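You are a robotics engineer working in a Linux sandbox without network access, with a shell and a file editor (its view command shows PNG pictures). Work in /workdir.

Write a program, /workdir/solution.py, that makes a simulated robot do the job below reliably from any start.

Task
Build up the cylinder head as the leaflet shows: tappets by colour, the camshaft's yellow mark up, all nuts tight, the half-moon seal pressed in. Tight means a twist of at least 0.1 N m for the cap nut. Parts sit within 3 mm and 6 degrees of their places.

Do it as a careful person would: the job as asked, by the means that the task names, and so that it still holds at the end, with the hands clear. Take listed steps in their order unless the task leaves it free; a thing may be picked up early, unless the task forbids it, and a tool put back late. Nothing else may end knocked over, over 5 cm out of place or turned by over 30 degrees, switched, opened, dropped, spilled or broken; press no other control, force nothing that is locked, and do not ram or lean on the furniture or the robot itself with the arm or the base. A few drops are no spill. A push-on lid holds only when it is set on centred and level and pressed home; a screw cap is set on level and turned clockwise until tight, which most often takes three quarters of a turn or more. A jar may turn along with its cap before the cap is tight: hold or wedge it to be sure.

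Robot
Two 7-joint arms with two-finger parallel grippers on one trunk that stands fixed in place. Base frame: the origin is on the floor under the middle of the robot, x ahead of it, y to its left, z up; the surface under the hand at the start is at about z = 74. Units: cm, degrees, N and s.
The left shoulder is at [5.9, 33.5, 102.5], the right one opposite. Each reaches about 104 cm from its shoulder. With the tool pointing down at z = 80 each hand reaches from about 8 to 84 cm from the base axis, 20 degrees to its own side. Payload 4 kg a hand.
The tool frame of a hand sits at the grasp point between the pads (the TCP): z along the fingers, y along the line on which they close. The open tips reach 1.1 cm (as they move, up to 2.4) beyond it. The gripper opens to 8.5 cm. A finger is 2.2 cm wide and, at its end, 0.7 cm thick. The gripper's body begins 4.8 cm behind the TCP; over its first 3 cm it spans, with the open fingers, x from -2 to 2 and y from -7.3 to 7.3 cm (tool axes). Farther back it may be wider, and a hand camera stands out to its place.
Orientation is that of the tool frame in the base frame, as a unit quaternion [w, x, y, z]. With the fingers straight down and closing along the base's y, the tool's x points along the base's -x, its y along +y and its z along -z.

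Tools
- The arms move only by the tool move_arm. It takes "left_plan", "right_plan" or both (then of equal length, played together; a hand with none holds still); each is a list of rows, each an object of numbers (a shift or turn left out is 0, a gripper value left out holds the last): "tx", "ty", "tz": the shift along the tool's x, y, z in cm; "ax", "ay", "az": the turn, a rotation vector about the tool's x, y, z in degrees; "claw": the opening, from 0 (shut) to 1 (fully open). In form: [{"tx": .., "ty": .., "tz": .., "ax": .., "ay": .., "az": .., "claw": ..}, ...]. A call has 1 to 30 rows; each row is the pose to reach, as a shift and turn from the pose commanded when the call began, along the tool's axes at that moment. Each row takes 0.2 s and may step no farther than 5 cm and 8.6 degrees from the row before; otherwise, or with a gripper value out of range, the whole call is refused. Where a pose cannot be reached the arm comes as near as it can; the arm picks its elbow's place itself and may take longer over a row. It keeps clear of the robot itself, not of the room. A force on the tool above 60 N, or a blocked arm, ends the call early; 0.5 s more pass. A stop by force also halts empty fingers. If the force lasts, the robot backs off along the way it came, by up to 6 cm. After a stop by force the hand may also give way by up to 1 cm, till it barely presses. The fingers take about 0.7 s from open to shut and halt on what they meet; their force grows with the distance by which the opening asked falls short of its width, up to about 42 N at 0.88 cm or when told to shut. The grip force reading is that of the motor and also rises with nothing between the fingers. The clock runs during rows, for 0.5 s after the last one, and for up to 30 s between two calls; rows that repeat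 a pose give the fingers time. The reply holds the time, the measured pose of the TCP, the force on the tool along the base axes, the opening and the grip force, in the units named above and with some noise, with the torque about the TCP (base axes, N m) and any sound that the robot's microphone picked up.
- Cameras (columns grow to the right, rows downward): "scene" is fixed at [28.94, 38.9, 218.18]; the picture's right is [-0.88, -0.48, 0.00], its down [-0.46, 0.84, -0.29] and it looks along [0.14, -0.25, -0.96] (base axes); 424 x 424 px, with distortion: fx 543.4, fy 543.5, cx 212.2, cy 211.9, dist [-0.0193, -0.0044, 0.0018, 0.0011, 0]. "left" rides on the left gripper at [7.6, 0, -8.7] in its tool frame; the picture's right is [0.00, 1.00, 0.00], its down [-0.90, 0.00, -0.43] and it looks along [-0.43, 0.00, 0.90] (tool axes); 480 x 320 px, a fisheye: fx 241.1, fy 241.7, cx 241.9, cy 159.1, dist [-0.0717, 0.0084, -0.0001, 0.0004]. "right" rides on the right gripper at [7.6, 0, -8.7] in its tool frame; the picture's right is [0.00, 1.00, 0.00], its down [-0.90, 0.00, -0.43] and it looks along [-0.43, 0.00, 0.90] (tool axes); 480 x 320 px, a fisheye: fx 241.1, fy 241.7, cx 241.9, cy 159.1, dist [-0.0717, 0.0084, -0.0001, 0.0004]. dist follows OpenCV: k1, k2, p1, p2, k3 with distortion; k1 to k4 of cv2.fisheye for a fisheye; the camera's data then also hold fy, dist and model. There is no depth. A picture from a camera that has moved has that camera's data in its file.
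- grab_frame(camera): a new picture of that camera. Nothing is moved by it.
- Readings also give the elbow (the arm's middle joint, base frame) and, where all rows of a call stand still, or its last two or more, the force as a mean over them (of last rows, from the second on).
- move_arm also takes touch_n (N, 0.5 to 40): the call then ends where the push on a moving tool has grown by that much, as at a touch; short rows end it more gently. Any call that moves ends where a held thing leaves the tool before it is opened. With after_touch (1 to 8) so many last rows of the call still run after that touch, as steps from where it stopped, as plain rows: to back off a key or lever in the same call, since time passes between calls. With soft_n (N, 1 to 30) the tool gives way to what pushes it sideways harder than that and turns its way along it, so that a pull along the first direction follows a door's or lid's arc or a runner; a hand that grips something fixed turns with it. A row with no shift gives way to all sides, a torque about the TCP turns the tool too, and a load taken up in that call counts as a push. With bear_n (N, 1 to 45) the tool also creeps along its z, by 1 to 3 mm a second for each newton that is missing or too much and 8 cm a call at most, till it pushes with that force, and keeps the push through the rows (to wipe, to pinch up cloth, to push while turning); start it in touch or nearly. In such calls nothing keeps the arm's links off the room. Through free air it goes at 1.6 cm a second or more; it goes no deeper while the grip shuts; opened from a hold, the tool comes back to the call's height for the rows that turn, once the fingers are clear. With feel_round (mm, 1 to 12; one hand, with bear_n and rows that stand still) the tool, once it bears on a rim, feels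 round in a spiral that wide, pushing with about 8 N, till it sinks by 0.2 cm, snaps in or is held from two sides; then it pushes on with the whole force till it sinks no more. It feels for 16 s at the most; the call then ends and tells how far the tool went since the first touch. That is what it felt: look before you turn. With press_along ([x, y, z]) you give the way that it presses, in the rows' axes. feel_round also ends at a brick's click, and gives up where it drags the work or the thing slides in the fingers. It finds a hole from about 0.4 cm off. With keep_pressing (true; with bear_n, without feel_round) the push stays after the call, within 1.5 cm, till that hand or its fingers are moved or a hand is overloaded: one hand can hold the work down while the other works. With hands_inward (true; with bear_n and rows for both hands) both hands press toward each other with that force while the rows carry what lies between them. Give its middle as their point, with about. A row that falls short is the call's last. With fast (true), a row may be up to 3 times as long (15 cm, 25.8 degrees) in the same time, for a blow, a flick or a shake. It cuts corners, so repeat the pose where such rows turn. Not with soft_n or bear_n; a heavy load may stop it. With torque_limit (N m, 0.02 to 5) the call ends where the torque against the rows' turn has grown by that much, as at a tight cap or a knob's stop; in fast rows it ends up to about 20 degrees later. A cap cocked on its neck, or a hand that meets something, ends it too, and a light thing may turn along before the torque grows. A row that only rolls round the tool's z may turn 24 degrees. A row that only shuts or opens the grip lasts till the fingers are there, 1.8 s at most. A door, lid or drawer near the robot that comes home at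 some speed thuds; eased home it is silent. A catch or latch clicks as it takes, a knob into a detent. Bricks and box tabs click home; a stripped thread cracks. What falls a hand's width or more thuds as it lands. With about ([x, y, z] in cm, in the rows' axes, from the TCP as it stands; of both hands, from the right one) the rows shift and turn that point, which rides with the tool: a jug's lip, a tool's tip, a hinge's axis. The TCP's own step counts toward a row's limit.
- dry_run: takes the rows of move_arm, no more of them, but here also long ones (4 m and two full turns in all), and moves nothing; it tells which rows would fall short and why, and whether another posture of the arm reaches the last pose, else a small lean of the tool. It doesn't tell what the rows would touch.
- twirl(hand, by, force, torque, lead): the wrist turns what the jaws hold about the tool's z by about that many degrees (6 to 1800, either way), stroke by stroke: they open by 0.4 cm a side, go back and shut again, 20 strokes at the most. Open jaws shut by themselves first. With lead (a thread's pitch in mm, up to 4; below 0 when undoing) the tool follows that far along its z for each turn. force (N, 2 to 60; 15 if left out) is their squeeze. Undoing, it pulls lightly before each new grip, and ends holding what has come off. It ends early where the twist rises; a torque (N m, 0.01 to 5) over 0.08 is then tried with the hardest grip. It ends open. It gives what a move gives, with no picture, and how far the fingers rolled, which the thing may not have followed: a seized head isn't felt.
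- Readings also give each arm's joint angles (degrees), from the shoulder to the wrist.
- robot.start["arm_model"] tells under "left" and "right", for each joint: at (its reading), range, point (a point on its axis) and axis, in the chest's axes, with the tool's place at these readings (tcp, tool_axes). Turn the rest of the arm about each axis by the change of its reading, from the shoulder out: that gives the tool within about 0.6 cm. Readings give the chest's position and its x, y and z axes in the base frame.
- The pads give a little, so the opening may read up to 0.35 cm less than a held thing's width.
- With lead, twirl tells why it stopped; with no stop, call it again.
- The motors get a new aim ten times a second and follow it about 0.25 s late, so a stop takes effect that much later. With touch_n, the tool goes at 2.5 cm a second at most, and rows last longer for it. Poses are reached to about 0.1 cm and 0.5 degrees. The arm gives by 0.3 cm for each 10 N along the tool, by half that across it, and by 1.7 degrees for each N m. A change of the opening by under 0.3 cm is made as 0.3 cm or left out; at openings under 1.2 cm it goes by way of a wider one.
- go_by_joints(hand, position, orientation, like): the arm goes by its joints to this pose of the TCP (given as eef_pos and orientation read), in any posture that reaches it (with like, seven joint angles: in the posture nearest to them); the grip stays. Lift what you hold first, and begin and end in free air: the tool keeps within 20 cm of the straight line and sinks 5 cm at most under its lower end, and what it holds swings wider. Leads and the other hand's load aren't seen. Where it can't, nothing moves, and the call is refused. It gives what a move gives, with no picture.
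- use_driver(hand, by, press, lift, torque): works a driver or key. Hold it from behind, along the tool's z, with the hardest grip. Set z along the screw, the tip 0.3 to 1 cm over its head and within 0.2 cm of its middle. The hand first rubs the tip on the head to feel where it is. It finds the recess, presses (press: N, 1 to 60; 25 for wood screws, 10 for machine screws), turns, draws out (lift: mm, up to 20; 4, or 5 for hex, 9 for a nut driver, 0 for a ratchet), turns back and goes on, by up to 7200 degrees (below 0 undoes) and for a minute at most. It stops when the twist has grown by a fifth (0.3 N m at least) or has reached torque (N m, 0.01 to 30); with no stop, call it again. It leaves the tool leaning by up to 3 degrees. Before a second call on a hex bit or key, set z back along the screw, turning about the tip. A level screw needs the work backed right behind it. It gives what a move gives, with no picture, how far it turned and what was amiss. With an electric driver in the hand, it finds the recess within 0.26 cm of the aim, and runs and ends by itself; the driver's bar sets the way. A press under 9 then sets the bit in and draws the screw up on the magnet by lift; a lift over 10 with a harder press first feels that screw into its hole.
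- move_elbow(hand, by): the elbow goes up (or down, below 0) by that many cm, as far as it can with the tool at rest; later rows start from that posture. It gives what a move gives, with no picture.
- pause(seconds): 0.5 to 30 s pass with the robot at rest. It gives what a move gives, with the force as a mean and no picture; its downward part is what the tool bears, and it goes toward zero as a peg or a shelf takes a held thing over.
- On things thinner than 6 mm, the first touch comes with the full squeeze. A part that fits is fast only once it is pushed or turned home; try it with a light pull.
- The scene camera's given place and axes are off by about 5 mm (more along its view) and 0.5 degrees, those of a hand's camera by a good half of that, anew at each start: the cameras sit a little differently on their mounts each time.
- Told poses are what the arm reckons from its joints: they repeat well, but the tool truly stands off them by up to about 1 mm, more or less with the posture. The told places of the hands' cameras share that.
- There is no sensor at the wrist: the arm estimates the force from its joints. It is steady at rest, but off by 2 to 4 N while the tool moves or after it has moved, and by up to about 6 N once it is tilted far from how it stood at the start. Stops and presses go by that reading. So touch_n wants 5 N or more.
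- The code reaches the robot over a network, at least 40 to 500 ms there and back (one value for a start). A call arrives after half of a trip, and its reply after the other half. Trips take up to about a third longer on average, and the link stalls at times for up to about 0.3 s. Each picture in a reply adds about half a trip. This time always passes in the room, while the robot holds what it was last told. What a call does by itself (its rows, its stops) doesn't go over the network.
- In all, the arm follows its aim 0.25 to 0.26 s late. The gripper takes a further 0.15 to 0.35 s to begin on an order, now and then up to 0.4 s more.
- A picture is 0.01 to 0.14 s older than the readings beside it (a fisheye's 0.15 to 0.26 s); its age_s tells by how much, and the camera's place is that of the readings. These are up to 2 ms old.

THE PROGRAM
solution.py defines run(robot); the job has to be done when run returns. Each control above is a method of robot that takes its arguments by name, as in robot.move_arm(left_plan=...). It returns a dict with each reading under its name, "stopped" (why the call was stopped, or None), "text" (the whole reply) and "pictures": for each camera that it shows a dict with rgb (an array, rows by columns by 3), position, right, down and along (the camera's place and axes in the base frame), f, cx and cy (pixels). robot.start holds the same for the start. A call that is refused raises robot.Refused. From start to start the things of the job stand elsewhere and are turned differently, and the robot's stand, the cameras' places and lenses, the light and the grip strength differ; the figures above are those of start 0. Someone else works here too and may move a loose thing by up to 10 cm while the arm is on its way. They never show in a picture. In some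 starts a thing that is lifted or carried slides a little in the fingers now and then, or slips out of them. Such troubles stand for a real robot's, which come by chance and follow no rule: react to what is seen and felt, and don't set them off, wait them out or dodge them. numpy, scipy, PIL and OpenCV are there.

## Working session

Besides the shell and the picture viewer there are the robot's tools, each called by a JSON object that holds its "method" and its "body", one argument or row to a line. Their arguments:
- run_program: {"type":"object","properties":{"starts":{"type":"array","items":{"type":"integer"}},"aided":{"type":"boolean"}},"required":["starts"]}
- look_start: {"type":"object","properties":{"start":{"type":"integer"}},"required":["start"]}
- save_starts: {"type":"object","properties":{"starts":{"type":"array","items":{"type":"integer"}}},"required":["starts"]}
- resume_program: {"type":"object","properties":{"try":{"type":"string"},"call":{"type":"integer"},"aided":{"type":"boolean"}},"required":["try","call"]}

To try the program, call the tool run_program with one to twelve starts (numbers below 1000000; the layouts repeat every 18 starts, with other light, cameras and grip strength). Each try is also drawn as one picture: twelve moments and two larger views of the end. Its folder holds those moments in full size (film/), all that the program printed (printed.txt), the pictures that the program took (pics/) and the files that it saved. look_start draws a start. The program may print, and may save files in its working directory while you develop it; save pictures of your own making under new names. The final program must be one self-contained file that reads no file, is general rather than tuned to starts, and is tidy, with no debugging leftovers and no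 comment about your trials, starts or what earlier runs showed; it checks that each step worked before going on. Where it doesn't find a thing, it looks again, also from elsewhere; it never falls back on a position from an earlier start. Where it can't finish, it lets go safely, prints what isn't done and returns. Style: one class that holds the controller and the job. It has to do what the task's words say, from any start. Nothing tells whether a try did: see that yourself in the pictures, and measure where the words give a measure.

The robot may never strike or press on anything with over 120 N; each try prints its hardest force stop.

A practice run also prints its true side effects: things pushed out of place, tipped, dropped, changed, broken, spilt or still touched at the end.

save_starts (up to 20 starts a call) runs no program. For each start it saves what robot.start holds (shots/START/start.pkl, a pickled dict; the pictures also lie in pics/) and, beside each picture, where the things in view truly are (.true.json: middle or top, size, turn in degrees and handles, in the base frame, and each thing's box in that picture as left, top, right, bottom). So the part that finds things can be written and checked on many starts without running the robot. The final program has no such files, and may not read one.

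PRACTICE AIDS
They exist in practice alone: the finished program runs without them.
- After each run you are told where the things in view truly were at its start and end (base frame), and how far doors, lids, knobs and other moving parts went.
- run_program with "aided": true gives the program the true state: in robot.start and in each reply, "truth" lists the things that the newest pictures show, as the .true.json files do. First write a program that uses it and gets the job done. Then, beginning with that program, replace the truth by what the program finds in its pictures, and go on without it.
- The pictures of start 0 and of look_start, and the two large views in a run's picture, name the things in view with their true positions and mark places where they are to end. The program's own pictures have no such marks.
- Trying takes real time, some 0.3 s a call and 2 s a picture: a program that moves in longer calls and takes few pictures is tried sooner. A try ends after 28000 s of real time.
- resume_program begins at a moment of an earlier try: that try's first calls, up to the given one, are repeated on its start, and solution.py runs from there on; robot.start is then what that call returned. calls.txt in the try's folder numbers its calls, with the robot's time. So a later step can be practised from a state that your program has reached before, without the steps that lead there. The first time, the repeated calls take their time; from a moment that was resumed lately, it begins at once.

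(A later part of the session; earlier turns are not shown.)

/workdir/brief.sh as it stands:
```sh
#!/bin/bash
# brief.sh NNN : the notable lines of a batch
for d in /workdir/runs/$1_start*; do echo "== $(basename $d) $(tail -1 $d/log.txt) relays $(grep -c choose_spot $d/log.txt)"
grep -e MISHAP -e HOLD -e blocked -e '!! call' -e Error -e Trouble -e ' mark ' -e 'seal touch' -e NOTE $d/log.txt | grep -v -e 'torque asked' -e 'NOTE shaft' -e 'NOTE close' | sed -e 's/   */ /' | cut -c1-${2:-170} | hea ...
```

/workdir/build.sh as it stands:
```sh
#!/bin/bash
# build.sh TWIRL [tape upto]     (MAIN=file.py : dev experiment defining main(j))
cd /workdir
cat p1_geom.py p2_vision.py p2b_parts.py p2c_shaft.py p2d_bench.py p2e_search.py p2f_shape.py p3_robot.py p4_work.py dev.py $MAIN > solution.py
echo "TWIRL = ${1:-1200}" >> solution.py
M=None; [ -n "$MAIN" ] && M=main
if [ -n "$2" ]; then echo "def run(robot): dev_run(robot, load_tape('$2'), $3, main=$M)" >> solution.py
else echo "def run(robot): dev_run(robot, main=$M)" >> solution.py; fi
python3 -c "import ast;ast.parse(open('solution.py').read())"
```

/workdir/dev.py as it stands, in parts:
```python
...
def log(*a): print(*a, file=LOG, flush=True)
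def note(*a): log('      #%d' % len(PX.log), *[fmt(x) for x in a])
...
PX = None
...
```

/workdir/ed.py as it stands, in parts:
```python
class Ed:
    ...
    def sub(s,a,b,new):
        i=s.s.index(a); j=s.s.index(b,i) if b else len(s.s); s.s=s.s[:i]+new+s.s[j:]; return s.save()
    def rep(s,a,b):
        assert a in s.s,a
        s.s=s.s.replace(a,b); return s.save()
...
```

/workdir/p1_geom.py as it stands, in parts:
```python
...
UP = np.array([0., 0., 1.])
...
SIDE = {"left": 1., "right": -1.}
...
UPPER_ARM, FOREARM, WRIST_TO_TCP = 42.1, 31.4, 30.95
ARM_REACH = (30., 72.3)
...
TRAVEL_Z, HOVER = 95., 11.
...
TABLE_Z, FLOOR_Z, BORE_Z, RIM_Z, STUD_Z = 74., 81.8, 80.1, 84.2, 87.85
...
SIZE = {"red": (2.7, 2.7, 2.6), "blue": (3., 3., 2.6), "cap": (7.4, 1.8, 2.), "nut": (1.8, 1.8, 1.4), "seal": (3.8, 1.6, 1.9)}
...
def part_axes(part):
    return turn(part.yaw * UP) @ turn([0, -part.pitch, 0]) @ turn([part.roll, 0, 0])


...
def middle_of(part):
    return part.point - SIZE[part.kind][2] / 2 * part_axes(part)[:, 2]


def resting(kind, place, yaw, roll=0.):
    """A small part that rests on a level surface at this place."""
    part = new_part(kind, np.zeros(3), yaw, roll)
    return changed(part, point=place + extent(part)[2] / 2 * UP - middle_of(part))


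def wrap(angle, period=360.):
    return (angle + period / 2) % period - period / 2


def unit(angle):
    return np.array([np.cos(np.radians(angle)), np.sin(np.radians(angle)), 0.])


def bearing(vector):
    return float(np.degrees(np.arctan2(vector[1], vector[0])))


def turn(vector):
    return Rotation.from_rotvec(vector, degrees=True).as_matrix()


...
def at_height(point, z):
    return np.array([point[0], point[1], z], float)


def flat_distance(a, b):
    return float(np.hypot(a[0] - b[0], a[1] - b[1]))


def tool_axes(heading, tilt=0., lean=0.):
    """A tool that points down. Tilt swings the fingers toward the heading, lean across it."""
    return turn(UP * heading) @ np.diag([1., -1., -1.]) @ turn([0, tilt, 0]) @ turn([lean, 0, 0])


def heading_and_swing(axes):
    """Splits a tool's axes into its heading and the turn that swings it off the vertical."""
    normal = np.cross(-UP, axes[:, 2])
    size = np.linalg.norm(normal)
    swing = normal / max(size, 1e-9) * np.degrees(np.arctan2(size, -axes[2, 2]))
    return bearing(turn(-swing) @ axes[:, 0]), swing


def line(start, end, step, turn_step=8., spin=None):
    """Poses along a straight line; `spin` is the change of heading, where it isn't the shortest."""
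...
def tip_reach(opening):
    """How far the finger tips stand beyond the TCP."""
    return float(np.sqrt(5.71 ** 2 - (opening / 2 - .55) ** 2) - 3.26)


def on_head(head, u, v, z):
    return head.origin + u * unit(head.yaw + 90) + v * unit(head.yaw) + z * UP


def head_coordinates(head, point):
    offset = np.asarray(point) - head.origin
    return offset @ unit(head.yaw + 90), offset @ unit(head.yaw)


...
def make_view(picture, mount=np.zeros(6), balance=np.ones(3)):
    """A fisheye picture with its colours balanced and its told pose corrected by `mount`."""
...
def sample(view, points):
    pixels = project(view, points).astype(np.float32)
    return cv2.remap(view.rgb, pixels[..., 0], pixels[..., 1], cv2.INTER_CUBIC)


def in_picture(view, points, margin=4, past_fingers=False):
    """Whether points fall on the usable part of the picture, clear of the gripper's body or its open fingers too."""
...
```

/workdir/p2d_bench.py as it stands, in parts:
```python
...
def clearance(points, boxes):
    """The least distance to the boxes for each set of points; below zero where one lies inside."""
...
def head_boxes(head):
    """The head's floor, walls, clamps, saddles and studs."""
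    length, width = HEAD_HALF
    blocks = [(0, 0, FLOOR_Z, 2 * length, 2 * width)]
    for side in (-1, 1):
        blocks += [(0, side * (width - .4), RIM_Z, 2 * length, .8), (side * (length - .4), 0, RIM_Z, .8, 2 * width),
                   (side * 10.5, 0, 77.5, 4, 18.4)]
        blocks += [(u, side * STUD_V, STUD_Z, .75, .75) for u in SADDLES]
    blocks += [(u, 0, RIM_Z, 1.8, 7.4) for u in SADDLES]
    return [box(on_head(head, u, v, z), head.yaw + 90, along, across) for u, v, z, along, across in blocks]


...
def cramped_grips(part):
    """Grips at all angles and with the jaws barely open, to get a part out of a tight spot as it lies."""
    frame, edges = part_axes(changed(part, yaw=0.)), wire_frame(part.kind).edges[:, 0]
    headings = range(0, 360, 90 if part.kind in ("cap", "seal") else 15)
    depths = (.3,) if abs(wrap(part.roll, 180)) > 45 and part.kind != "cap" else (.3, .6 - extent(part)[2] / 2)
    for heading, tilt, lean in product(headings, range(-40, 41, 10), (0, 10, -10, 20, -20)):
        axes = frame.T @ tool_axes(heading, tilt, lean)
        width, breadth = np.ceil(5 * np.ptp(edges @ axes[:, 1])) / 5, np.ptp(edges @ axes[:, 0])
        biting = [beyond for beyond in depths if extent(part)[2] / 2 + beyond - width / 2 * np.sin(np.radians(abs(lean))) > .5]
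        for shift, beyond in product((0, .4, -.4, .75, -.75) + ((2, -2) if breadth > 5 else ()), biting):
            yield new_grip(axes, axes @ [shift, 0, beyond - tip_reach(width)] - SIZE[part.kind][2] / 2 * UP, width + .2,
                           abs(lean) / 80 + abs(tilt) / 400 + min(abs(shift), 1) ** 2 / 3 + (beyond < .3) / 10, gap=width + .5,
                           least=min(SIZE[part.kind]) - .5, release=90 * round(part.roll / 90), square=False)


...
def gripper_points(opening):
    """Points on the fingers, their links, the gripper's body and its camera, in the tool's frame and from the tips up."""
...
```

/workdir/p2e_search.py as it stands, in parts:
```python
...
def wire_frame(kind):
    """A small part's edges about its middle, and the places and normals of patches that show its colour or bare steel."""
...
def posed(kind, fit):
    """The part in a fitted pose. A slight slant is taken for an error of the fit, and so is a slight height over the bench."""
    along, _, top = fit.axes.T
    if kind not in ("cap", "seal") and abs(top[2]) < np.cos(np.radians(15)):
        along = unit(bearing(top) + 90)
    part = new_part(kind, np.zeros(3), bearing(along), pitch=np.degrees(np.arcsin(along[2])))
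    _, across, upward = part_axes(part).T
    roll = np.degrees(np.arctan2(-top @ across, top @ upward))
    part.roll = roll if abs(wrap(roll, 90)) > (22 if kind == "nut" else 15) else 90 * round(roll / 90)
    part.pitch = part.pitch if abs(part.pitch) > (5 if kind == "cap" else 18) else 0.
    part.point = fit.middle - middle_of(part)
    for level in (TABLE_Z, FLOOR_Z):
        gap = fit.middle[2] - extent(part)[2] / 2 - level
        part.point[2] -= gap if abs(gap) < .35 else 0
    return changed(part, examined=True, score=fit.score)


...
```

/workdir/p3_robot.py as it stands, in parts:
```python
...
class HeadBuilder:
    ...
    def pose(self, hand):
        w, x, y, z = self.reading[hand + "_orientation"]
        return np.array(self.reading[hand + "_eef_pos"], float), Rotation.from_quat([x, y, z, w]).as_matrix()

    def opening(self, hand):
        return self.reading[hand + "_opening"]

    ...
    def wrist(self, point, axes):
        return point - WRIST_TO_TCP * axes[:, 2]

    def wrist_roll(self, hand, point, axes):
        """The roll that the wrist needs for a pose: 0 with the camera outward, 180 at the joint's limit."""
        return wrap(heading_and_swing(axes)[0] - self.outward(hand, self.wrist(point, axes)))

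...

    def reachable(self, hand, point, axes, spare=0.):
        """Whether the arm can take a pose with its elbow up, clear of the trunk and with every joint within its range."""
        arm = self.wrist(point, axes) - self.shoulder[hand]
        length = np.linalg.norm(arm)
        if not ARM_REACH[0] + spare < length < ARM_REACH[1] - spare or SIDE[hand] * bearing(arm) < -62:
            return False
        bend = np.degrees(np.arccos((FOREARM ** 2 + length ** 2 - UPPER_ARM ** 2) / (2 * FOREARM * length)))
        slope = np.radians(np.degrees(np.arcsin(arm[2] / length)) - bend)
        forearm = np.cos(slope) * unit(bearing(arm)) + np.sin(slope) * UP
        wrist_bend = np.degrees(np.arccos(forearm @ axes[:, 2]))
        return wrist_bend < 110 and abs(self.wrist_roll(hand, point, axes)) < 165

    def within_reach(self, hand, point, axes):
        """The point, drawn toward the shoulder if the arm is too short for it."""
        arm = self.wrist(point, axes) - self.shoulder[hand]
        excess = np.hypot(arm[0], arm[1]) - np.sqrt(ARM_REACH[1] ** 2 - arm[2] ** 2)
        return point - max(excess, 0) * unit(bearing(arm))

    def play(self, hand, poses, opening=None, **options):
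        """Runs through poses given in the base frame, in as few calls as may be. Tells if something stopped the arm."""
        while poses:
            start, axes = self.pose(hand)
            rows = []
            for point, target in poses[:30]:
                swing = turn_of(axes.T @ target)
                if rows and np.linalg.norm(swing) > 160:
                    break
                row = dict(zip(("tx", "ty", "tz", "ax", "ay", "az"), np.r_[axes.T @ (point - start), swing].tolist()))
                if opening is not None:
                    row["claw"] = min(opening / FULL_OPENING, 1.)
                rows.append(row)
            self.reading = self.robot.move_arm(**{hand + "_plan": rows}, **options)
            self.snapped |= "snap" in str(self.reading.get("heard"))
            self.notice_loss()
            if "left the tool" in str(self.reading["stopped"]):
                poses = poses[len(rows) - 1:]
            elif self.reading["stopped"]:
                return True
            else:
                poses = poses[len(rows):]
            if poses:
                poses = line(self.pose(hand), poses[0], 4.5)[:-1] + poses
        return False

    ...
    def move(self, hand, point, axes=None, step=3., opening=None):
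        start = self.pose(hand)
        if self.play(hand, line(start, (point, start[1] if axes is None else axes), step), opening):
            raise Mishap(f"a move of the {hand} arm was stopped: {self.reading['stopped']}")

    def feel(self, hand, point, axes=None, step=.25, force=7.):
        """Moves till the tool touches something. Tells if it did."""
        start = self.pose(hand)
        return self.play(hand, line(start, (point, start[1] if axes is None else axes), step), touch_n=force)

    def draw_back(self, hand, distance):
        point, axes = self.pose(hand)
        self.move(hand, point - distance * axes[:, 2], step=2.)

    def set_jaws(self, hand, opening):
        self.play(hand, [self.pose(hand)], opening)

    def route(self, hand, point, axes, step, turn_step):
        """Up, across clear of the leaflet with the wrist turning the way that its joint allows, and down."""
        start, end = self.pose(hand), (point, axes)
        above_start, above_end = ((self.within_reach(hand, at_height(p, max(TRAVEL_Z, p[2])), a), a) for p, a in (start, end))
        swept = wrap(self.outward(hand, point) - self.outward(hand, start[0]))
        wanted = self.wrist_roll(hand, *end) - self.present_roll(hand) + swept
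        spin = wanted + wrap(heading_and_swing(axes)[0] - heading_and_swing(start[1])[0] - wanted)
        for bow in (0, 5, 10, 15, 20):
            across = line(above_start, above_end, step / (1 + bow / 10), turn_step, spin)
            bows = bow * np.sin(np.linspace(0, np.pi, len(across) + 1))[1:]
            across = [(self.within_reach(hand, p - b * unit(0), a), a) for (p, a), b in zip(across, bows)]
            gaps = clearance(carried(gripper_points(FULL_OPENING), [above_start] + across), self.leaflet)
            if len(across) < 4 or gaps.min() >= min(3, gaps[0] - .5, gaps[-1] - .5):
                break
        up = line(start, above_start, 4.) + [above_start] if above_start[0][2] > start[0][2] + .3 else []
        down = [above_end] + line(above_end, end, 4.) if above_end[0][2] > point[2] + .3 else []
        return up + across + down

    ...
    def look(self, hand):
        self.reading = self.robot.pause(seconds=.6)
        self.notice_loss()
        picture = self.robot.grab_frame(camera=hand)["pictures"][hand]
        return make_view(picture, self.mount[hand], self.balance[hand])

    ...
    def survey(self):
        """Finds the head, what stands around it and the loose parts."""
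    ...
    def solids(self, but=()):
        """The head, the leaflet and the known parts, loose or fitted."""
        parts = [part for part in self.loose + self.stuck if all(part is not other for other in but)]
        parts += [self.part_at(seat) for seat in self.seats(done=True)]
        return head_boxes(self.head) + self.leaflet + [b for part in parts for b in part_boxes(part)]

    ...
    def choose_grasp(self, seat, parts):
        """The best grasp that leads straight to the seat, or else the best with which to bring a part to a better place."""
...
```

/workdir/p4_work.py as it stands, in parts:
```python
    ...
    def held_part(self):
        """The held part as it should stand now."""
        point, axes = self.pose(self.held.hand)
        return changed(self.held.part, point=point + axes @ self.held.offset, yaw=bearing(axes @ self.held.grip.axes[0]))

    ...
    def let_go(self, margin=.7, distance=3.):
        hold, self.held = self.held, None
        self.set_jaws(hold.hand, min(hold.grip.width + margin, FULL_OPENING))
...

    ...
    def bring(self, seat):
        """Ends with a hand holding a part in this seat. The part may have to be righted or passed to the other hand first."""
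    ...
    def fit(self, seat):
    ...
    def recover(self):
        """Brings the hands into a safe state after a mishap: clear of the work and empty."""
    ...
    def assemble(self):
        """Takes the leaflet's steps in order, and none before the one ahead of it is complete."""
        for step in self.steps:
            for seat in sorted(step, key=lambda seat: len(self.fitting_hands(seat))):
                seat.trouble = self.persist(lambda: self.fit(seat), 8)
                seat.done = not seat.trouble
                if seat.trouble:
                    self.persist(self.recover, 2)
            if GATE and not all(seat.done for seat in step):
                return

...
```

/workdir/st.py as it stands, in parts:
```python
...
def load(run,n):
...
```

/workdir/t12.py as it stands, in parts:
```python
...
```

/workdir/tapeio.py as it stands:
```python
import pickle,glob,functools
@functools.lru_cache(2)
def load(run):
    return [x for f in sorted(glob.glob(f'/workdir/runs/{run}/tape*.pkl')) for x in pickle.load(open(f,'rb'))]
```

View /workdir/v/m.png

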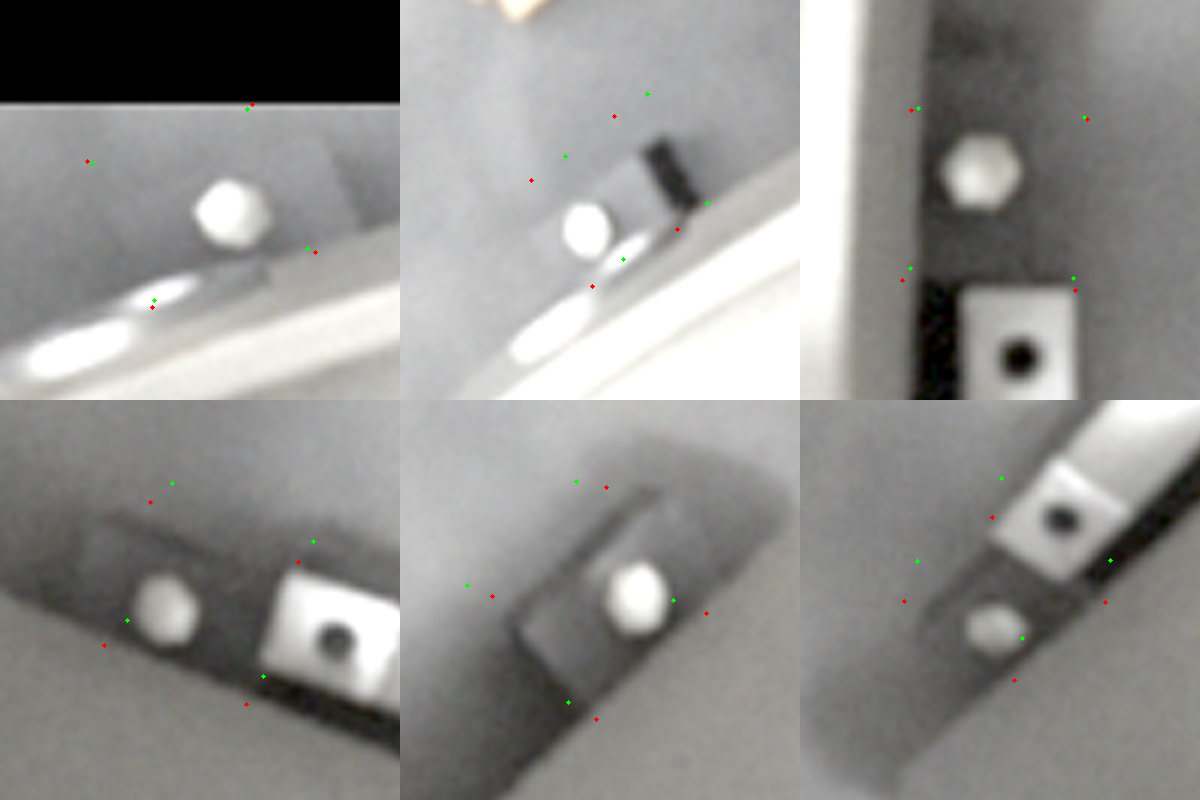

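```bash
cd /workdir && python3 - <<'E'
from ed import Ed
e=Ed('p2d_bench.py')
e.rep('(side * 10.5, 0, 77.5, 4, 18.4)]','(side * 11, 0, 75.3, 4, 17.4), (side * 11, 0, 76.1, 1.4, 16.6)]').rep('walls, clamps, saddles','walls, bolted feet, saddles')
e.rep('(0, 10, -10, 20, -20)):\n        axes = frame.T','range(-40, 41, 10)):\n        axes = frame.T')
e=Ed('p2e_search.py')
e.rep('''    part.pitch = part.pitch if abs(part.pitch) > (5 if kind == "cap" else 18) else 0.
''','''    propped = kind == "cap" and min(abs(fit.middle[2] - SIZE[kind][2] / 2 - level) for level in (TABLE_Z, FLOOR_Z)) > .25
    part.pitch = part.pitch if abs(part.pitch) > (5 if propped else 18) else 0.
''')
e=Ed('p3_robot.py')
e.sub('    def reachable(','    def within_reach(','''    def wrist_bend(self, hand, point, axes):
        """The angle between forearm and tool that a pose needs with the elbow up."""
        arm = self.wrist(point, axes) - self.shoulder[hand]
        length = np.clip(np.linalg.norm(arm), *ARM_REACH)
        bend = np.arccos((FOREARM ** 2 + length ** 2 - UPPER_ARM ** 2) / (2 * FOREARM * length))
        slope = np.arcsin(arm[2] / length) - bend
        return np.degrees(np.arccos((np.cos(slope) * unit(bearing(arm)) + np.sin(slope) * UP) @ axes[:, 2]))

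    def reachable(self, hand, point, axes, spare=0.):
        """Whether the arm can take a pose with its elbow up, clear of the trunk and with every joint within its range."""
        arm = self.wrist(point, axes) - self.shoulder[hand]
        return (ARM_REACH[0] + spare < np.linalg.norm(arm) < ARM_REACH[1] - spare and SIDE[hand] * bearing(arm) > -62
                and self.wrist_bend(hand, point, axes) < 110 and abs(self.wrist_roll(hand, point, axes)) < 165)

''')
e.rep('''    def play(self, hand, poses''','''    def overhead(self, hand, point, axes):
        """The pose at travelling height over this one, with as much of its slant as the wrist allows there."""
        heading, swing = heading_and_swing(axes)
        for share in np.linspace(1, 0, 11):
            axes = turn(share * swing) @ tool_axes(heading)
            above = self.within_reach(hand, at_height(point, max(TRAVEL_Z, point[2])), axes)
            if self.wrist_bend(hand, above, axes) < 112:
                break
        return above, axes

    def play(self, hand, poses''')
e.rep('''((self.within_reach(hand, at_height(p, max(TRAVEL_Z, p[2])), a), a) for p, a in (start, end))''','''self.overhead(hand, *start), self.overhead(hand, *end)''')
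Ed('p4_work.py').rep('self.fit(seat), 8)','self.fit(seat), 12)')
E
./build.sh 1200; OMP_NUM_THREADS=1 timeout 500 python3 t12.py | grep '^2'; cat > t14.py <<'E'
# grip coverage of parts resting in / beside the head:  t14.py kind where N
from st import load
import time,sys
j,g=load('019_start32',543); globals().update({k:v for k,v in g.items() if k not in ('load','run','__name__')})
def setup(kind):
    done=True
    for step in j.steps:
        if any(s.kind==kind for s in step): done=False
        for s in step: s.done=done
def sample_part(kind,where,k):
    rng=np.random.default_rng(k); setup(kind); j.loose=[]; j.stuck=[]
    while 1:
        u,v,z=(rng.uniform(-15,15 if kind!='seal' else -8),rng.uniform(-5.6,5.6),FLOOR_Z) if where=='in' else (rng.uniform(-19,19),rng.uniform(-9.5,9.5),TABLE_Z)
        p=resting(kind,on_head(j.head,u,v,z),rng.uniform(0,360),[0,90,180][k%3]); p.examined=True
        e=wire_frame(kind).edges[:,0]@part_axes(p).T
        pts=middle_of(p)+np.vstack([e*.97,e*.5])+.03*UP
        if clearance(pts,j.solids()+j.holders)>0: return p,u,v
if __name__=='__main__':
  for kind in sys.argv[1].split(','):
    for where in sys.argv[2].split(','):
        out='';bad=[];t=time.time()
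        for k in range(int(sys.argv[3])):
            p,u,v=sample_part(kind,where,k); j.loose=[p]
            try: r=j.choose_grasp(Record(kind=kind,u=0,v=0,name=kind),[p]); out+='D' if r.direct else 'C' if r.grip.gap<r.grip.width+.4 else 'I'
            except Trouble: out+='-'; bad.append((round(u,1),round(v,1),int(p.roll),round(wrap(p.yaw-j.head.yaw-90,180))))
        print(kind,where,out,bad,'%.0fs'%(time.time()-t),flush=True)
E
(OMP_NUM_THREADS=1 timeout 560 python3 t14.py blue,seal in,out 24 > o1 2>&1 & OMP_NUM_THREADS=1 timeout 560 python3 t14.py nut,cap in,out 24 > o2 2>&1; wait); cat o1 o2
```

```text
2 False no grip was found for the bearing cap 3 1.8s
2 True 9.58,-16.04,76.0] yaw=85.86 followed=False} grip(-90,w7.6,c0.29) room=0.16 cost=0.22 score=-0.06 direct=False} head -4 z [0.0,0.0,-1.0] 3.1s
2 False no grip was found for the bearing cap 3 0.4s
2 True 69.74,-13.84,76.0] yaw=85.86 followed=False} grip(-90,w7.6,c0.15) room=0.28 cost=0.09 score=0.19 direct=False} head -4 z [0.0,0.0,-1.0] 0.6s
2 False {right {cap [68.08,-6.63,76.0] yaw=102.98} grip(-90,w7.4,c0.25) room=0.25 cost=0.17 score=0.08 direct=False} head 13 z [0.0,0.0,-1.0] 1.6s
2 True {right {cap [68.08,-6.63,76.0] yaw=102.98} grip(-90,w7.6,c0.10) room=0.7 cost=0.02 score=0.69 direct=False} head 13 z [0.0,0.0,-1.0] 3.8s
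blue in D-CCCCDICC-CCCCCICDCCDCC [(-5.1, 3.2, 90, 7), (13.0, -4.0, 90, -14)] 30s
blue out DCCICCICCDCIDCCDCCDCCDIC [] 28s
seal in C----------------------- [(-12.7, 3.2, 90, 7), (-13.2, -2.3, 180, 11), (-11.6, -3.8, 0, -18), (-12.1, 4.6, 90, 10), (-11.9, -3.3, 180, 15), (-12.8, 3.2, 0, 16), (-11.4, 3.9, 90, -52), (-11.6, -2.9, 180, -9), (-12.9, 2.7, 0, -1), (-12.6, -3.9, 90, 63), (-13.3, 3.9, 180, -15), (-13.2, -3.5, 0, -41), (-12.3, -3.6, 90, 2), (-12.2, 2.5, 180, 7), (-13.2, -3.3, 0, -88), (-11.9, -2.5, 90, 13), (-12.4, -3.2, 180, 37), (-12.2, 2.4, 0, -1), (-11.2, -4.4, 90, -42), (-11.8, 3.4, 180, 86), (-12.2, 3.6, 0, -7), (-12.9, 3.3, 90, -12), (-12.6, -2.9, 180, 39)] 16s
seal out I----C--CI-IDC-CCCCCCI-C [(0.4, 8.6, 90, -50), (5.1, 8.9, 180, -36), (18.0, -3.8, 0, 11), (-5.0, 8.9, 90, 52), (-4.8, 9.3, 0, -54), (4.8, 7.5, 90, -3), (17.4, 6.2, 90, 20), (6.4, -8.9, 180, -47), (-5.0, 7.9, 90, 38)] 21s
nut in C-CC---C----C----CC-C-CC [(13.5, -2.1, 90, 50), (1.3, 4.5, 90, 70), (-6.9, 4.3, 180, -79), (-11.3, -3.5, 0, 77), (-2.3, -2.7, 180, -69), (11.1, -2.4, 0, -65), (13.7, -3.3, 90, 16), (-14.1, -3.9, 180, 52), (10.9, 4.0, 90, 10), (2.2, 2.8, 180, -79), (5.8, 3.5, 0, 22), (11.2, 4.0, 90, -86), (-2.4, 4.8, 90, -3), (-2.3, -4.3, 0, 63)] 73s
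nut out ICCC-CCCCDCICCCI-CICCCCC [(1.7, 7.6, 90, 70), (14.0, 7.7, 90, 64)] 61s
```

```bash
cd /workdir && cat > x_drag.py <<'E'

def main(j):
    j.survey()
    k = int(abs(j.robot.start['left_eef_pos'][0]) * 100) % 1000
    N = {'red': 'exhaust tappet', 'blue': 'inlet tappet', 'cap': 'bearing cap', 'nut': 'cap nut', 'seal': 'half-moon seal'}
    def tr(hand, kind, p):
        j.look(hand)
        c = [t for t in PX.log[-1][2].get('truth', []) if t['name'] == N[kind] and flat_distance(t['centre'], p) < 6]
        if not c: note('NOTE truth none'); return None
        t = min(c, key=lambda t: flat_distance(t['centre'], p))
        note('NOTE truth', kind, np.array(head_coordinates(j.head, t['centre'])), t['centre'][2], t['yaw'], t['tilt']); return t
    for kind, u, v, ways in (('nut', -5.5, -3.7, (90, 270, 90)), ('seal', -12.6, -2, (0, 180, 90)), ('nut', 13, -3.5, (0, 180, 0))):
        z = FLOOR_Z + SIZE[kind][2]
        seat = Record(kind=kind, name=kind, u=u + 1.1 * (u == -5.5), v=v, entry=z + .3, rest=z, z=z, done=False, trouble=None)
        j.fitting_axes = lambda seat: tool_axes(j.head.yaw + (0 if seat.kind == 'nut' else -90 if j.held.hand == 'right' else 90))
        if u == 13: seat.u = 12.5; ways = (90, 270, 90)
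        try:
            j.bring(seat); hand = j.held.hand; p = j.held_part().point; j.let_go(.5, 5)
            for way, force in zip(ways, (3, 6, 0) if u != 13 else (0, 10, 3)):
                t = tr(hand, kind, p)
                if t is None: break
                p = np.array(t['centre']); axes = j.pose(hand)[1]
                j.move(hand, at_height(p, z + tip_reach(0) + 1.5), axes, opening=0); j.set_jaws(hand, 0)
                j.feel(hand, at_height(p, z + tip_reach(0) - .6), axes, .2, 5.)
                a = j.pose(hand); note('NOTE touch', a[0][2] - z - tip_reach(0), j.reading[hand + '_force'], 'way', way, 'force', force)
                end = a[0] + 1.6 * unit(j.head.yaw + way)
                if force: j.play(hand, [a] * 3 + line(a, (end, axes), .2), bear_n=force)
                else: a = (a[0] - .15 * UP, a[1]); j.play(hand, [a] * 2 + line(a, (end - .15 * UP, axes), .2))
                note('NOTE dragged', j.pose(hand)[0] - a[0], j.reading[hand + '_force'], j.reading['stopped'])
                j.draw_back(hand, 4.)
            tr(hand, kind, p)
        except Mishap as e:
            note('MISHAP', e); j.recover()
E
MAIN=x_drag.py ./build.sh 60
```

```text
(no output)
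```

{"method": "run_program", "body": {
  "starts": [0,3,4],
  "aided": true
}}

```text
start 0: the program ran to its end; ended at 370 s after 204 calls; force stops 0; side effects: none; picture: runs/020_start0/film.png
truly, at the start (base frame, cm): inlet tappet middle [77.0, 24.2, 75.3], turned -68.0 degrees; exhaust tappet middle [62.0, 33.3, 76.1], turned -105.0 degrees; inlet tappet middle [58.8, 14.3, 75.3], turned 28.0 degrees; exhaust tappet middle [68.2, 31.7, 76.1], turned -105.0 degrees; inlet tappet middle [70.3, 7.4, 75.3], turned -164.0 degrees; exhaust tappet middle [60.6, 28.0, 76.1], turned -105.0 degrees; camshaft middle [40.5, 2.0, 77.4], turned -105.0 degrees; bearing cap middle [58.6, -27.1, 75.0], turned -97.0 degrees; bearing cap middle [33.3, -43.0, 75.0], turned -132.0 degrees; bearing cap middle [68.8, -3.5, 75.0], turned -122.0 degrees; cap nut middle [48.8, -26.3, 74.7], turned 10.0 degrees; cap nut middle [45.1, -22.5, 74.7], turned -130.0 degrees; cap nut middle [38.0, -20.4, 74.7], turned -19.0 degrees; cap nut middle [32.1, -25.4, 74.7], turned -49.0 degrees; cap nut middle [44.8, -36.0, 74.7], turned 22.0 degrees; cap nut middle [36.2, -37.4, 74.7], turned 58.0 degrees
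truly, at the end (base frame, cm): inlet tappet middle [77.0, 24.2, 75.3], turned -68.0 degrees; exhaust tappet middle [62.0, 33.3, 76.1], turned -105.0 degrees; inlet tappet middle [58.8, 14.3, 75.3], turned 28.0 degrees; exhaust tappet middle [68.2, 31.7, 76.1], turned -105.0 degrees; inlet tappet middle [70.3, 7.4, 75.3], turned -164.0 degrees; exhaust tappet middle [60.6, 28.0, 76.1], turned -105.0 degrees; camshaft middle [40.5, 2.0, 77.4], turned -105.0 degrees; bearing cap middle [58.6, -27.1, 75.0], turned -97.0 degrees; bearing cap middle [33.3, -43.0, 75.0], turned -132.0 degrees; bearing cap middle [68.8, -3.5, 75.0], turned -122.0 degrees; cap nut middle [48.8, -26.3, 74.7], turned 10.0 degrees; cap nut middle [38.0, -20.4, 74.7], turned -19.0 degrees; cap nut middle [32.1, -25.4, 74.7], turned -49.0 degrees; cap nut middle [50.9, -5.8, 82.5], turned 20.0 degrees; cap nut middle [55.5, 9.9, 82.5], turned 76.0 degrees; half-moon seal middle [56.7, -59.9, 74.8], turned -7.0 degrees

start 3: the program ran to its end; ended at 402 s after 268 calls; force stops 0; side effects: none; picture: runs/020_start3/film.png
truly, at the start (base frame, cm): inlet tappet middle [82.8, 33.3, 75.3], turned 111.0 degrees; exhaust tappet middle [64.1, 52.7, 75.3], turned -114.0 degrees; inlet tappet middle [55.2, 28.1, 76.1], turned -92.0 degrees; exhaust tappet middle [76.9, 45.3, 75.3], turned 94.0 degrees; inlet tappet middle [61.6, 27.9, 76.1], turned -92.0 degrees; exhaust tappet middle [55.4, 33.6, 76.1], turned -92.0 degrees; camshaft middle [41.3, 3.9, 77.4], turned -92.0 degrees; bearing cap middle [59.3, -30.9, 75.0], turned -36.0 degrees; bearing cap middle [68.3, 5.9, 75.0], turned 75.0 degrees; bearing cap middle [71.8, -25.0, 75.0], turned 149.0 degrees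; cap nut middle [49.0, -20.3, 74.7], turned -143.0 degrees; cap nut middle [40.9, -14.9, 74.7], turned -91.0 degrees; cap nut middle [58.1, -18.5, 74.7], turned -53.0 degrees; cap nut middle [41.1, -21.0, 74.7], turned -27.0 degrees; cap nut middle [36.4, -31.4, 74.7], turned 103.0 degrees; cap nut middle [42.8, -40.4, 74.7], turned -19.0 degrees
truly, at the end (base frame, cm): inlet tappet middle [82.8, 33.3, 75.3], turned 111.0 degrees; exhaust tappet middle [64.1, 52.7, 75.3], turned -114.0 degrees; inlet tappet middle [55.2, 28.1, 76.1], turned -92.0 degrees; exhaust tappet middle [76.9, 45.3, 75.3], turned 94.0 degrees; inlet tappet middle [61.6, 27.9, 76.1], turned -92.0 degrees; exhaust tappet middle [55.4, 33.6, 76.1], turned -92.0 degrees; camshaft middle [41.3, 3.9, 77.4], turned -92.0 degrees; bearing cap middle [59.3, -30.9, 75.0], turned -36.0 degrees; bearing cap middle [68.3, 5.9, 75.0], turned 75.0 degrees; bearing cap middle [71.8, -25.0, 75.0], turned 149.0 degrees; cap nut middle [49.0, -20.3, 74.7], turned -143.0 degrees; cap nut middle [40.9, -14.9, 74.7], turned -91.0 degrees; cap nut middle [58.1, -18.5, 74.7], turned -53.0 degrees; cap nut middle [54.8, 15.0, 82.5], turned -28.0 degrees; cap nut middle [53.6, -2.3, 82.5], turned 88.0 degrees; cap nut middle [42.8, -40.4, 74.7], turned -19.0 degrees

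start 4: the program ran to its end; ended at 419 s after 226 calls; force stops 0; side effects: none; picture: runs/020_start4/film.png
truly, at the start (base frame, cm): inlet tappet middle [64.6, 34.9, 75.3], turned 156.0 degrees; exhaust tappet middle [48.9, 42.0, 75.3], turned -152.0 degrees; inlet tappet middle [47.6, 24.2, 76.1], turned -88.0 degrees; exhaust tappet middle [50.3, 47.5, 75.3], turned -76.0 degrees; inlet tappet middle [67.3, 12.6, 75.3], turned -125.0 degrees; exhaust tappet middle [47.1, 29.7, 76.1], turned -84.0 degrees; camshaft middle [37.4, -1.7, 77.4], turned -84.0 degrees; bearing cap middle [69.4, -10.9, 75.0], turned 14.0 degrees; bearing cap middle [65.8, 1.9, 75.0], turned 142.0 degrees; bearing cap middle [63.0, -19.8, 75.0], turned -38.0 degrees; cap nut middle [46.3, -21.6, 74.7], turned -33.0 degrees; cap nut middle [38.2, -20.4, 74.7], turned 77.0 degrees; cap nut middle [49.9, -34.6, 74.7], turned -50.0 degrees; cap nut middle [37.6, -35.0, 74.7], turned -45.0 degrees; cap nut middle [66.5, -34.8, 74.7], turned -19.0 degrees; cap nut middle [54.0, -52.1, 74.7], turned -16.0 degrees
truly, at the end (base frame, cm): inlet tappet middle [64.6, 34.9, 75.3], turned 156.0 degrees; exhaust tappet middle [48.9, 42.0, 75.3], turned -152.0 degrees; inlet tappet middle [47.6, 24.2, 76.1], turned -88.0 degrees; exhaust tappet middle [50.3, 47.5, 75.3], turned -76.0 degrees; inlet tappet middle [67.3, 12.6, 75.3], turned -125.0 degrees; exhaust tappet middle [47.1, 29.7, 76.1], turned -84.0 degrees; camshaft middle [37.4, -1.7, 77.4], turned -84.0 degrees; bearing cap middle [69.4, -10.9, 75.0], turned 14.0 degrees; bearing cap middle [65.8, 1.9, 75.0], turned 142.0 degrees; bearing cap middle [63.0, -19.8, 75.0], turned -38.0 degrees; cap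 nut middle [46.3, -21.6, 74.7], turned -33.0 degrees; cap nut middle [38.2, -20.4, 74.7], turned 77.0 degrees; cap nut middle [49.9, -34.6, 74.7], turned -50.0 degrees; cap nut middle [49.5, -5.9, 82.5], turned -26.0 degrees; cap nut middle [48.6, 11.0, 82.5], turned -23.0 degrees; cap nut middle [54.0, -52.1, 74.7], turned -16.0 degrees
```

```bash
cd /workdir && ./brief.sh 020 110 45 | sed 's/NOTE //'
```

```text
== 020_start0 real 621.1475532054901 sim 369.7 relays 0
 #102 blocked, felt round
 #106 truth nut [-4.3,-3.9] 82.5 20.0 0
 #109 touch -0.01 [0.2,0.1,1.9] way 90 force 3
 #110 dragged [0.31,1.5,0.0] [-1.5,0.3,3.2] None
 #113 truth nut [-2.87,-3.96] 82.5 20.0 0
 #116 touch 0.04 [-0.7,2.5,0.8] way 270 force 6
 #117 dragged [-0.32,-1.28,-0.06] [0.4,3.9,4.7] None
 #120 truth nut [-4.21,-3.93] 82.5 20.0 0
 #123 touch -0.0 [0.3,1.7,3.1] way 90 force 0
 #124 dragged [0.29,1.5,0.14] [-3.0,-0.8,5.4] None
 #127 truth nut [-2.68,-4.01] 82.5 20.0 0
 #133 MISHAP the seal is not under the fingers
 !! call 179 move_arm stopped in row 2 (right hand): it sank and bears again, or is held from two sides; the c
 #180 blocked, felt round
 #184 truth nut [12.85,-3.53] 82.5 75.0 0
 #187 touch -0.0 [0.8,1.2,1.3] way 90 force 0
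 #188 dragged [0.36,1.12,0.16] [-3.5,-7.9,7.7] None
 #191 truth nut [13.89,-3.49] 82.5 75.0 0
 #194 touch -0.01 [0.6,2.6,1.5] way 270 force 10
 #195 dragged [-0.32,-1.14,0.0] [2.6,4.8,9.6] None
 #198 truth nut [12.65,-3.48] 82.5 76.0 0
 #201 touch -0.0 [-0.6,2.1,2.2] way 90 force 3
 #202 dragged [0.39,1.28,0.01] [-1.5,-2.8,4.9] None
 #205 truth nut [13.67,-3.54] 82.5 76.0 0
== 020_start3 real 668.2911756038666 sim 402.3 relays 0
 #102 truth nut [-4.35,-3.55] 82.5 88.0 0
 #105 touch -0.05 [0.0,-0.8,0.8] way 90 force 3
 #106 dragged [0.09,1.1,0.03] [-3.8,-8.4,4.8] None
 #109 truth nut [-3.35,-3.49] 82.5 88.0 0
 #112 touch -0.05 [1.4,0.0,0.7] way 270 force 6
 #113 dragged [0.07,-1.25,-0.02] [0.3,3.4,4.7] None
 #116 truth nut [-4.65,-3.44] 82.5 88.0 0
 #119 touch -0.04 [-0.7,-0.8,0.2] way 90 force 0
 #120 dragged [0.11,1.36,0.15] [-1.1,-4.1,3.8] None
 #123 truth nut [-3.44,-3.39] 82.5 88.0 0
 #148 truth seal [-12.48,-1.81] 82.7 88.0 8
 #151 touch 0.01 [-1.0,0.0,1.0] way 0 force 3
 #152 dragged [1.66,-0.02,-0.17] [0.2,0.3,1.7] None
 #155 truth seal [-12.48,-1.81] 82.7 87.0 7
 #158 touch -0.0 [-0.5,0.1,1.2] way 180 force 6
 #159 dragged [-1.56,0.01,-0.15] [-0.7,0.6,3.1] None
 #162 truth seal [-12.49,-2.01] 82.7 87.0 7
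 #165 touch 0.01 [-1.4,0.4,0.4] way 90 force 0
 #166 dragged [0.08,1.59,0.35] [-0.3,-1.4,4.9] None
 #169 truth seal [-12.29,-1.91] 82.7 85.0 8
 #233 blocked [0.02,0.03,1.11] [0.1,0.8,0.0]
 #235 blocked [0.06,0.06,1.08] [-1.2,0.5,-1.3]
 #237 blocked [-0.04,0.09,1.04] [-0.8,0.0,0.8]
 !! call 243 move_arm stopped in row 2 (right hand): it sank and bears again, or is held from two sides; the c
 #244 blocked, felt round
 #248 truth nut [12.88,-3.07] 82.5 -28.0 0
 #251 touch -0.04 [-1.3,0.1,0.5] way 90 force 0
 #252 dragged [0.14,1.16,0.15] [-2.8,-8.4,4.1] None
 #255 truth nut [13.99,-3.01] 82.5 -28.0 0
 #258 touch -0.05 [-1.4,-1.4,0.7] way 270 force 10
 #259 dragged [-0.02,-1.23,-0.02] [-1.9,3.2,8.7] None
 #262 truth nut [12.69,-2.96] 82.5 -28.0 0
 #265 touch -0.04 [-0.9,0.8,0.1] way 90 force 3
 #266 dragged [0.2,1.31,-0.01] [-3.1,-7.0,6.3] None
 #269 truth nut [13.89,-2.91] 82.5 -28.0 0
== 020_start4 real 694.5909893512726 sim 418.6 relays 0
 #101 blocked, felt round
 #105 truth nut [-3.89,-4.46] 82.5 -25.0 0
 #108 touch -0.06 [0.5,0.3,2.9] way 90 force 3
 #109 dragged [-0.21,1.61,0.05] [1.0,-0.2,4.8] None
 #112 truth nut [-3.39,-4.41] 82.5 -26.0 0
 #115 touch -0.06 [-0.5,0.8,3.2] way 270 force 6
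 #116 dragged [0.12,-1.43,0.01] [0.3,2.5,6.5] None
 #119 truth nut [-4.7,-4.44] 82.5 -26.0 0
 #122 touch -0.04 [0.1,0.5,2.7] way 90 force 0
 #123 dragged [-0.16,1.48,0.13] [0.1,-0.9,5.3] None
 #126 truth nut [-3.19,-4.39] 82.5 -26.0 0
 #151 truth none
 #153 truth none
 #193 blocked [0.03,-0.11,1.1] [-0.5,1.8,3.2]
 #195 blocked [0.14,-0.03,1.1] [-0.1,0.1,2.1]
 !! call 201 move_arm stopped in row 2 (right hand): it sank and bears again, or is held from two sides; the c
 #202 blocked, felt round
 #206 truth nut [12.92,-3.69] 82.5 -23.0 0
 #209 touch -0.03 [0.6,0.8,3.2] way 90 force 0
 #210 dragged [-0.08,1.11,0.16] [-0.9,-10.3,7.2] None
 #213 truth nut [13.82,-3.7] 82.5 -23.0 0
 #216 touch -0.01 [0.1,0.2,2.2] way 270 force 10
 #217 dragged [0.18,-1.24,-0.03] [-0.8,4.4,8.7] None
 #220 truth nut [12.51,-3.63] 82.5 -23.0 0
 #223 touch -0.02 [0.4,0.3,2.5] way 90 force 3
 #224 dragged [-0.17,1.47,0.01] [0.3,-1.4,4.0] None
 #227 truth nut [13.71,-3.61] 82.5 -23.0 0
```

```bash
cd /workdir && cat > t13.py <<'E'
from st import load
import tapeio
j,g=load('019_start47',495); globals().update({k:v for k,v in g.items() if k not in ('load','run')})
T=tapeio.load('019_start47')
def V(n):
    h,p=list(T[n][2]['pictures'].items())[0]; return make_view(p,j.mount[h],j.balance[h])
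ns=[n for n in range(1,600) if T[n][0]=='grab_frame']
ims=[]
for u0,rng in ((11,range(400,600)),(-11,range(400,600))):
    c=on_head(j.head,u0,0,RIM_Z)
    n=min((n for n in ns if n in rng and in_picture(V(n),np.array([on_head(j.head,u0+a,b,RIM_Z) for a in(-4,5) for b in (-6,6)]),4,True).all()),key=lambda n:np.linalg.norm(V(n).place-c)+flat_distance(V(n).place,c)); S=45
    u,v=np.meshgrid(np.arange(-7,7,1/S)+u0,np.arange(-7,7,1/S)); print(n,head_coordinates(j.head,V(n).place),V(n).place[2])
    im=sample(V(n),on_head(j.head,u[...,None],v[...,None],RIM_Z)).clip(0,255).astype(np.uint8)[...,::-1].copy()
    for a in range(-7,8):
        for b in range(-7,8): cv2.circle(im,((a+7)*S,(b+7)*S),2,(0,0,255) if (a+u0)%5==0 or b%5==0 else (0,255,0),-1)
    ims.append(im)
cv2.imwrite('v/m.png',np.hstack(ims))
E
python3 t13.py
```

```text
411 (np.float64(12.11688822569213), np.float64(0.25283910137467125)) 101.55310276748806
567 (np.float64(-6.740900545470643), np.float64(5.01261378494248)) 99.75244576581414
```

View /workdir/v/m.png

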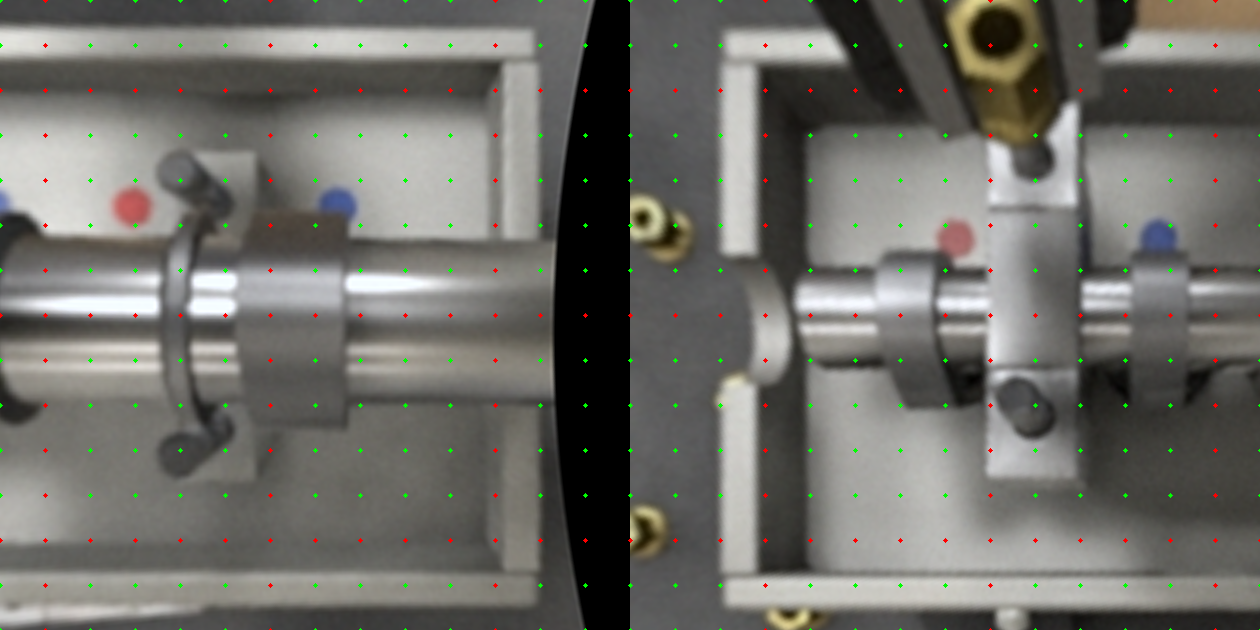

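```bash
cd /workdir && cat > t13.py <<'E'
from st import load
import tapeio
j,g=load('019_start47',495); globals().update({k:v for k,v in g.items() if k not in ('load','run')})
T=tapeio.load('019_start47')
ims=[]
c=[n for n in range(2,700) if T[n][0]=='grab_frame' and T[n-1][2][T[n][1]['camera']+'_opening']<4.2 and 86<T[n-1][2][T[n][1]['camera']+'_eef_pos'][2]<88 and T[n-1][2][T[n][1]['camera']+'_opening']>3.2]
for n in c[:2]:
    h,p=list(T[n][2]['pictures'].items())[0]; V=make_view(p,j.mount[h],j.balance[h]); j.reading=T[n-1][2]; P,A=j.pose(h); S=70; w=j.opening(h); print(n,w)
    y,z=np.meshgrid(np.arange(-5,5,1/S),np.arange(-1,7,1/S))
    im=(255*(sample(V,P+np.stack([1.1+0*y,y,tip_reach(w)-z],-1)@A.T).clip(0,255)/255)**.55).astype(np.uint8)[...,::-1].copy()
    for q in gripper_points(w):
        if 1<q[0]<2.1 and q[2]>-7: cv2.circle(im,(int((q[1]+5)*S),int((tip_reach(w)-q[2]+1)*S)),2,(0,255,0),-1)
    ims.append(im)
cv2.imwrite('v/m.png',np.hstack(ims))
E
python3 t13.py
```

```text
123 3.45
148 3.75
```

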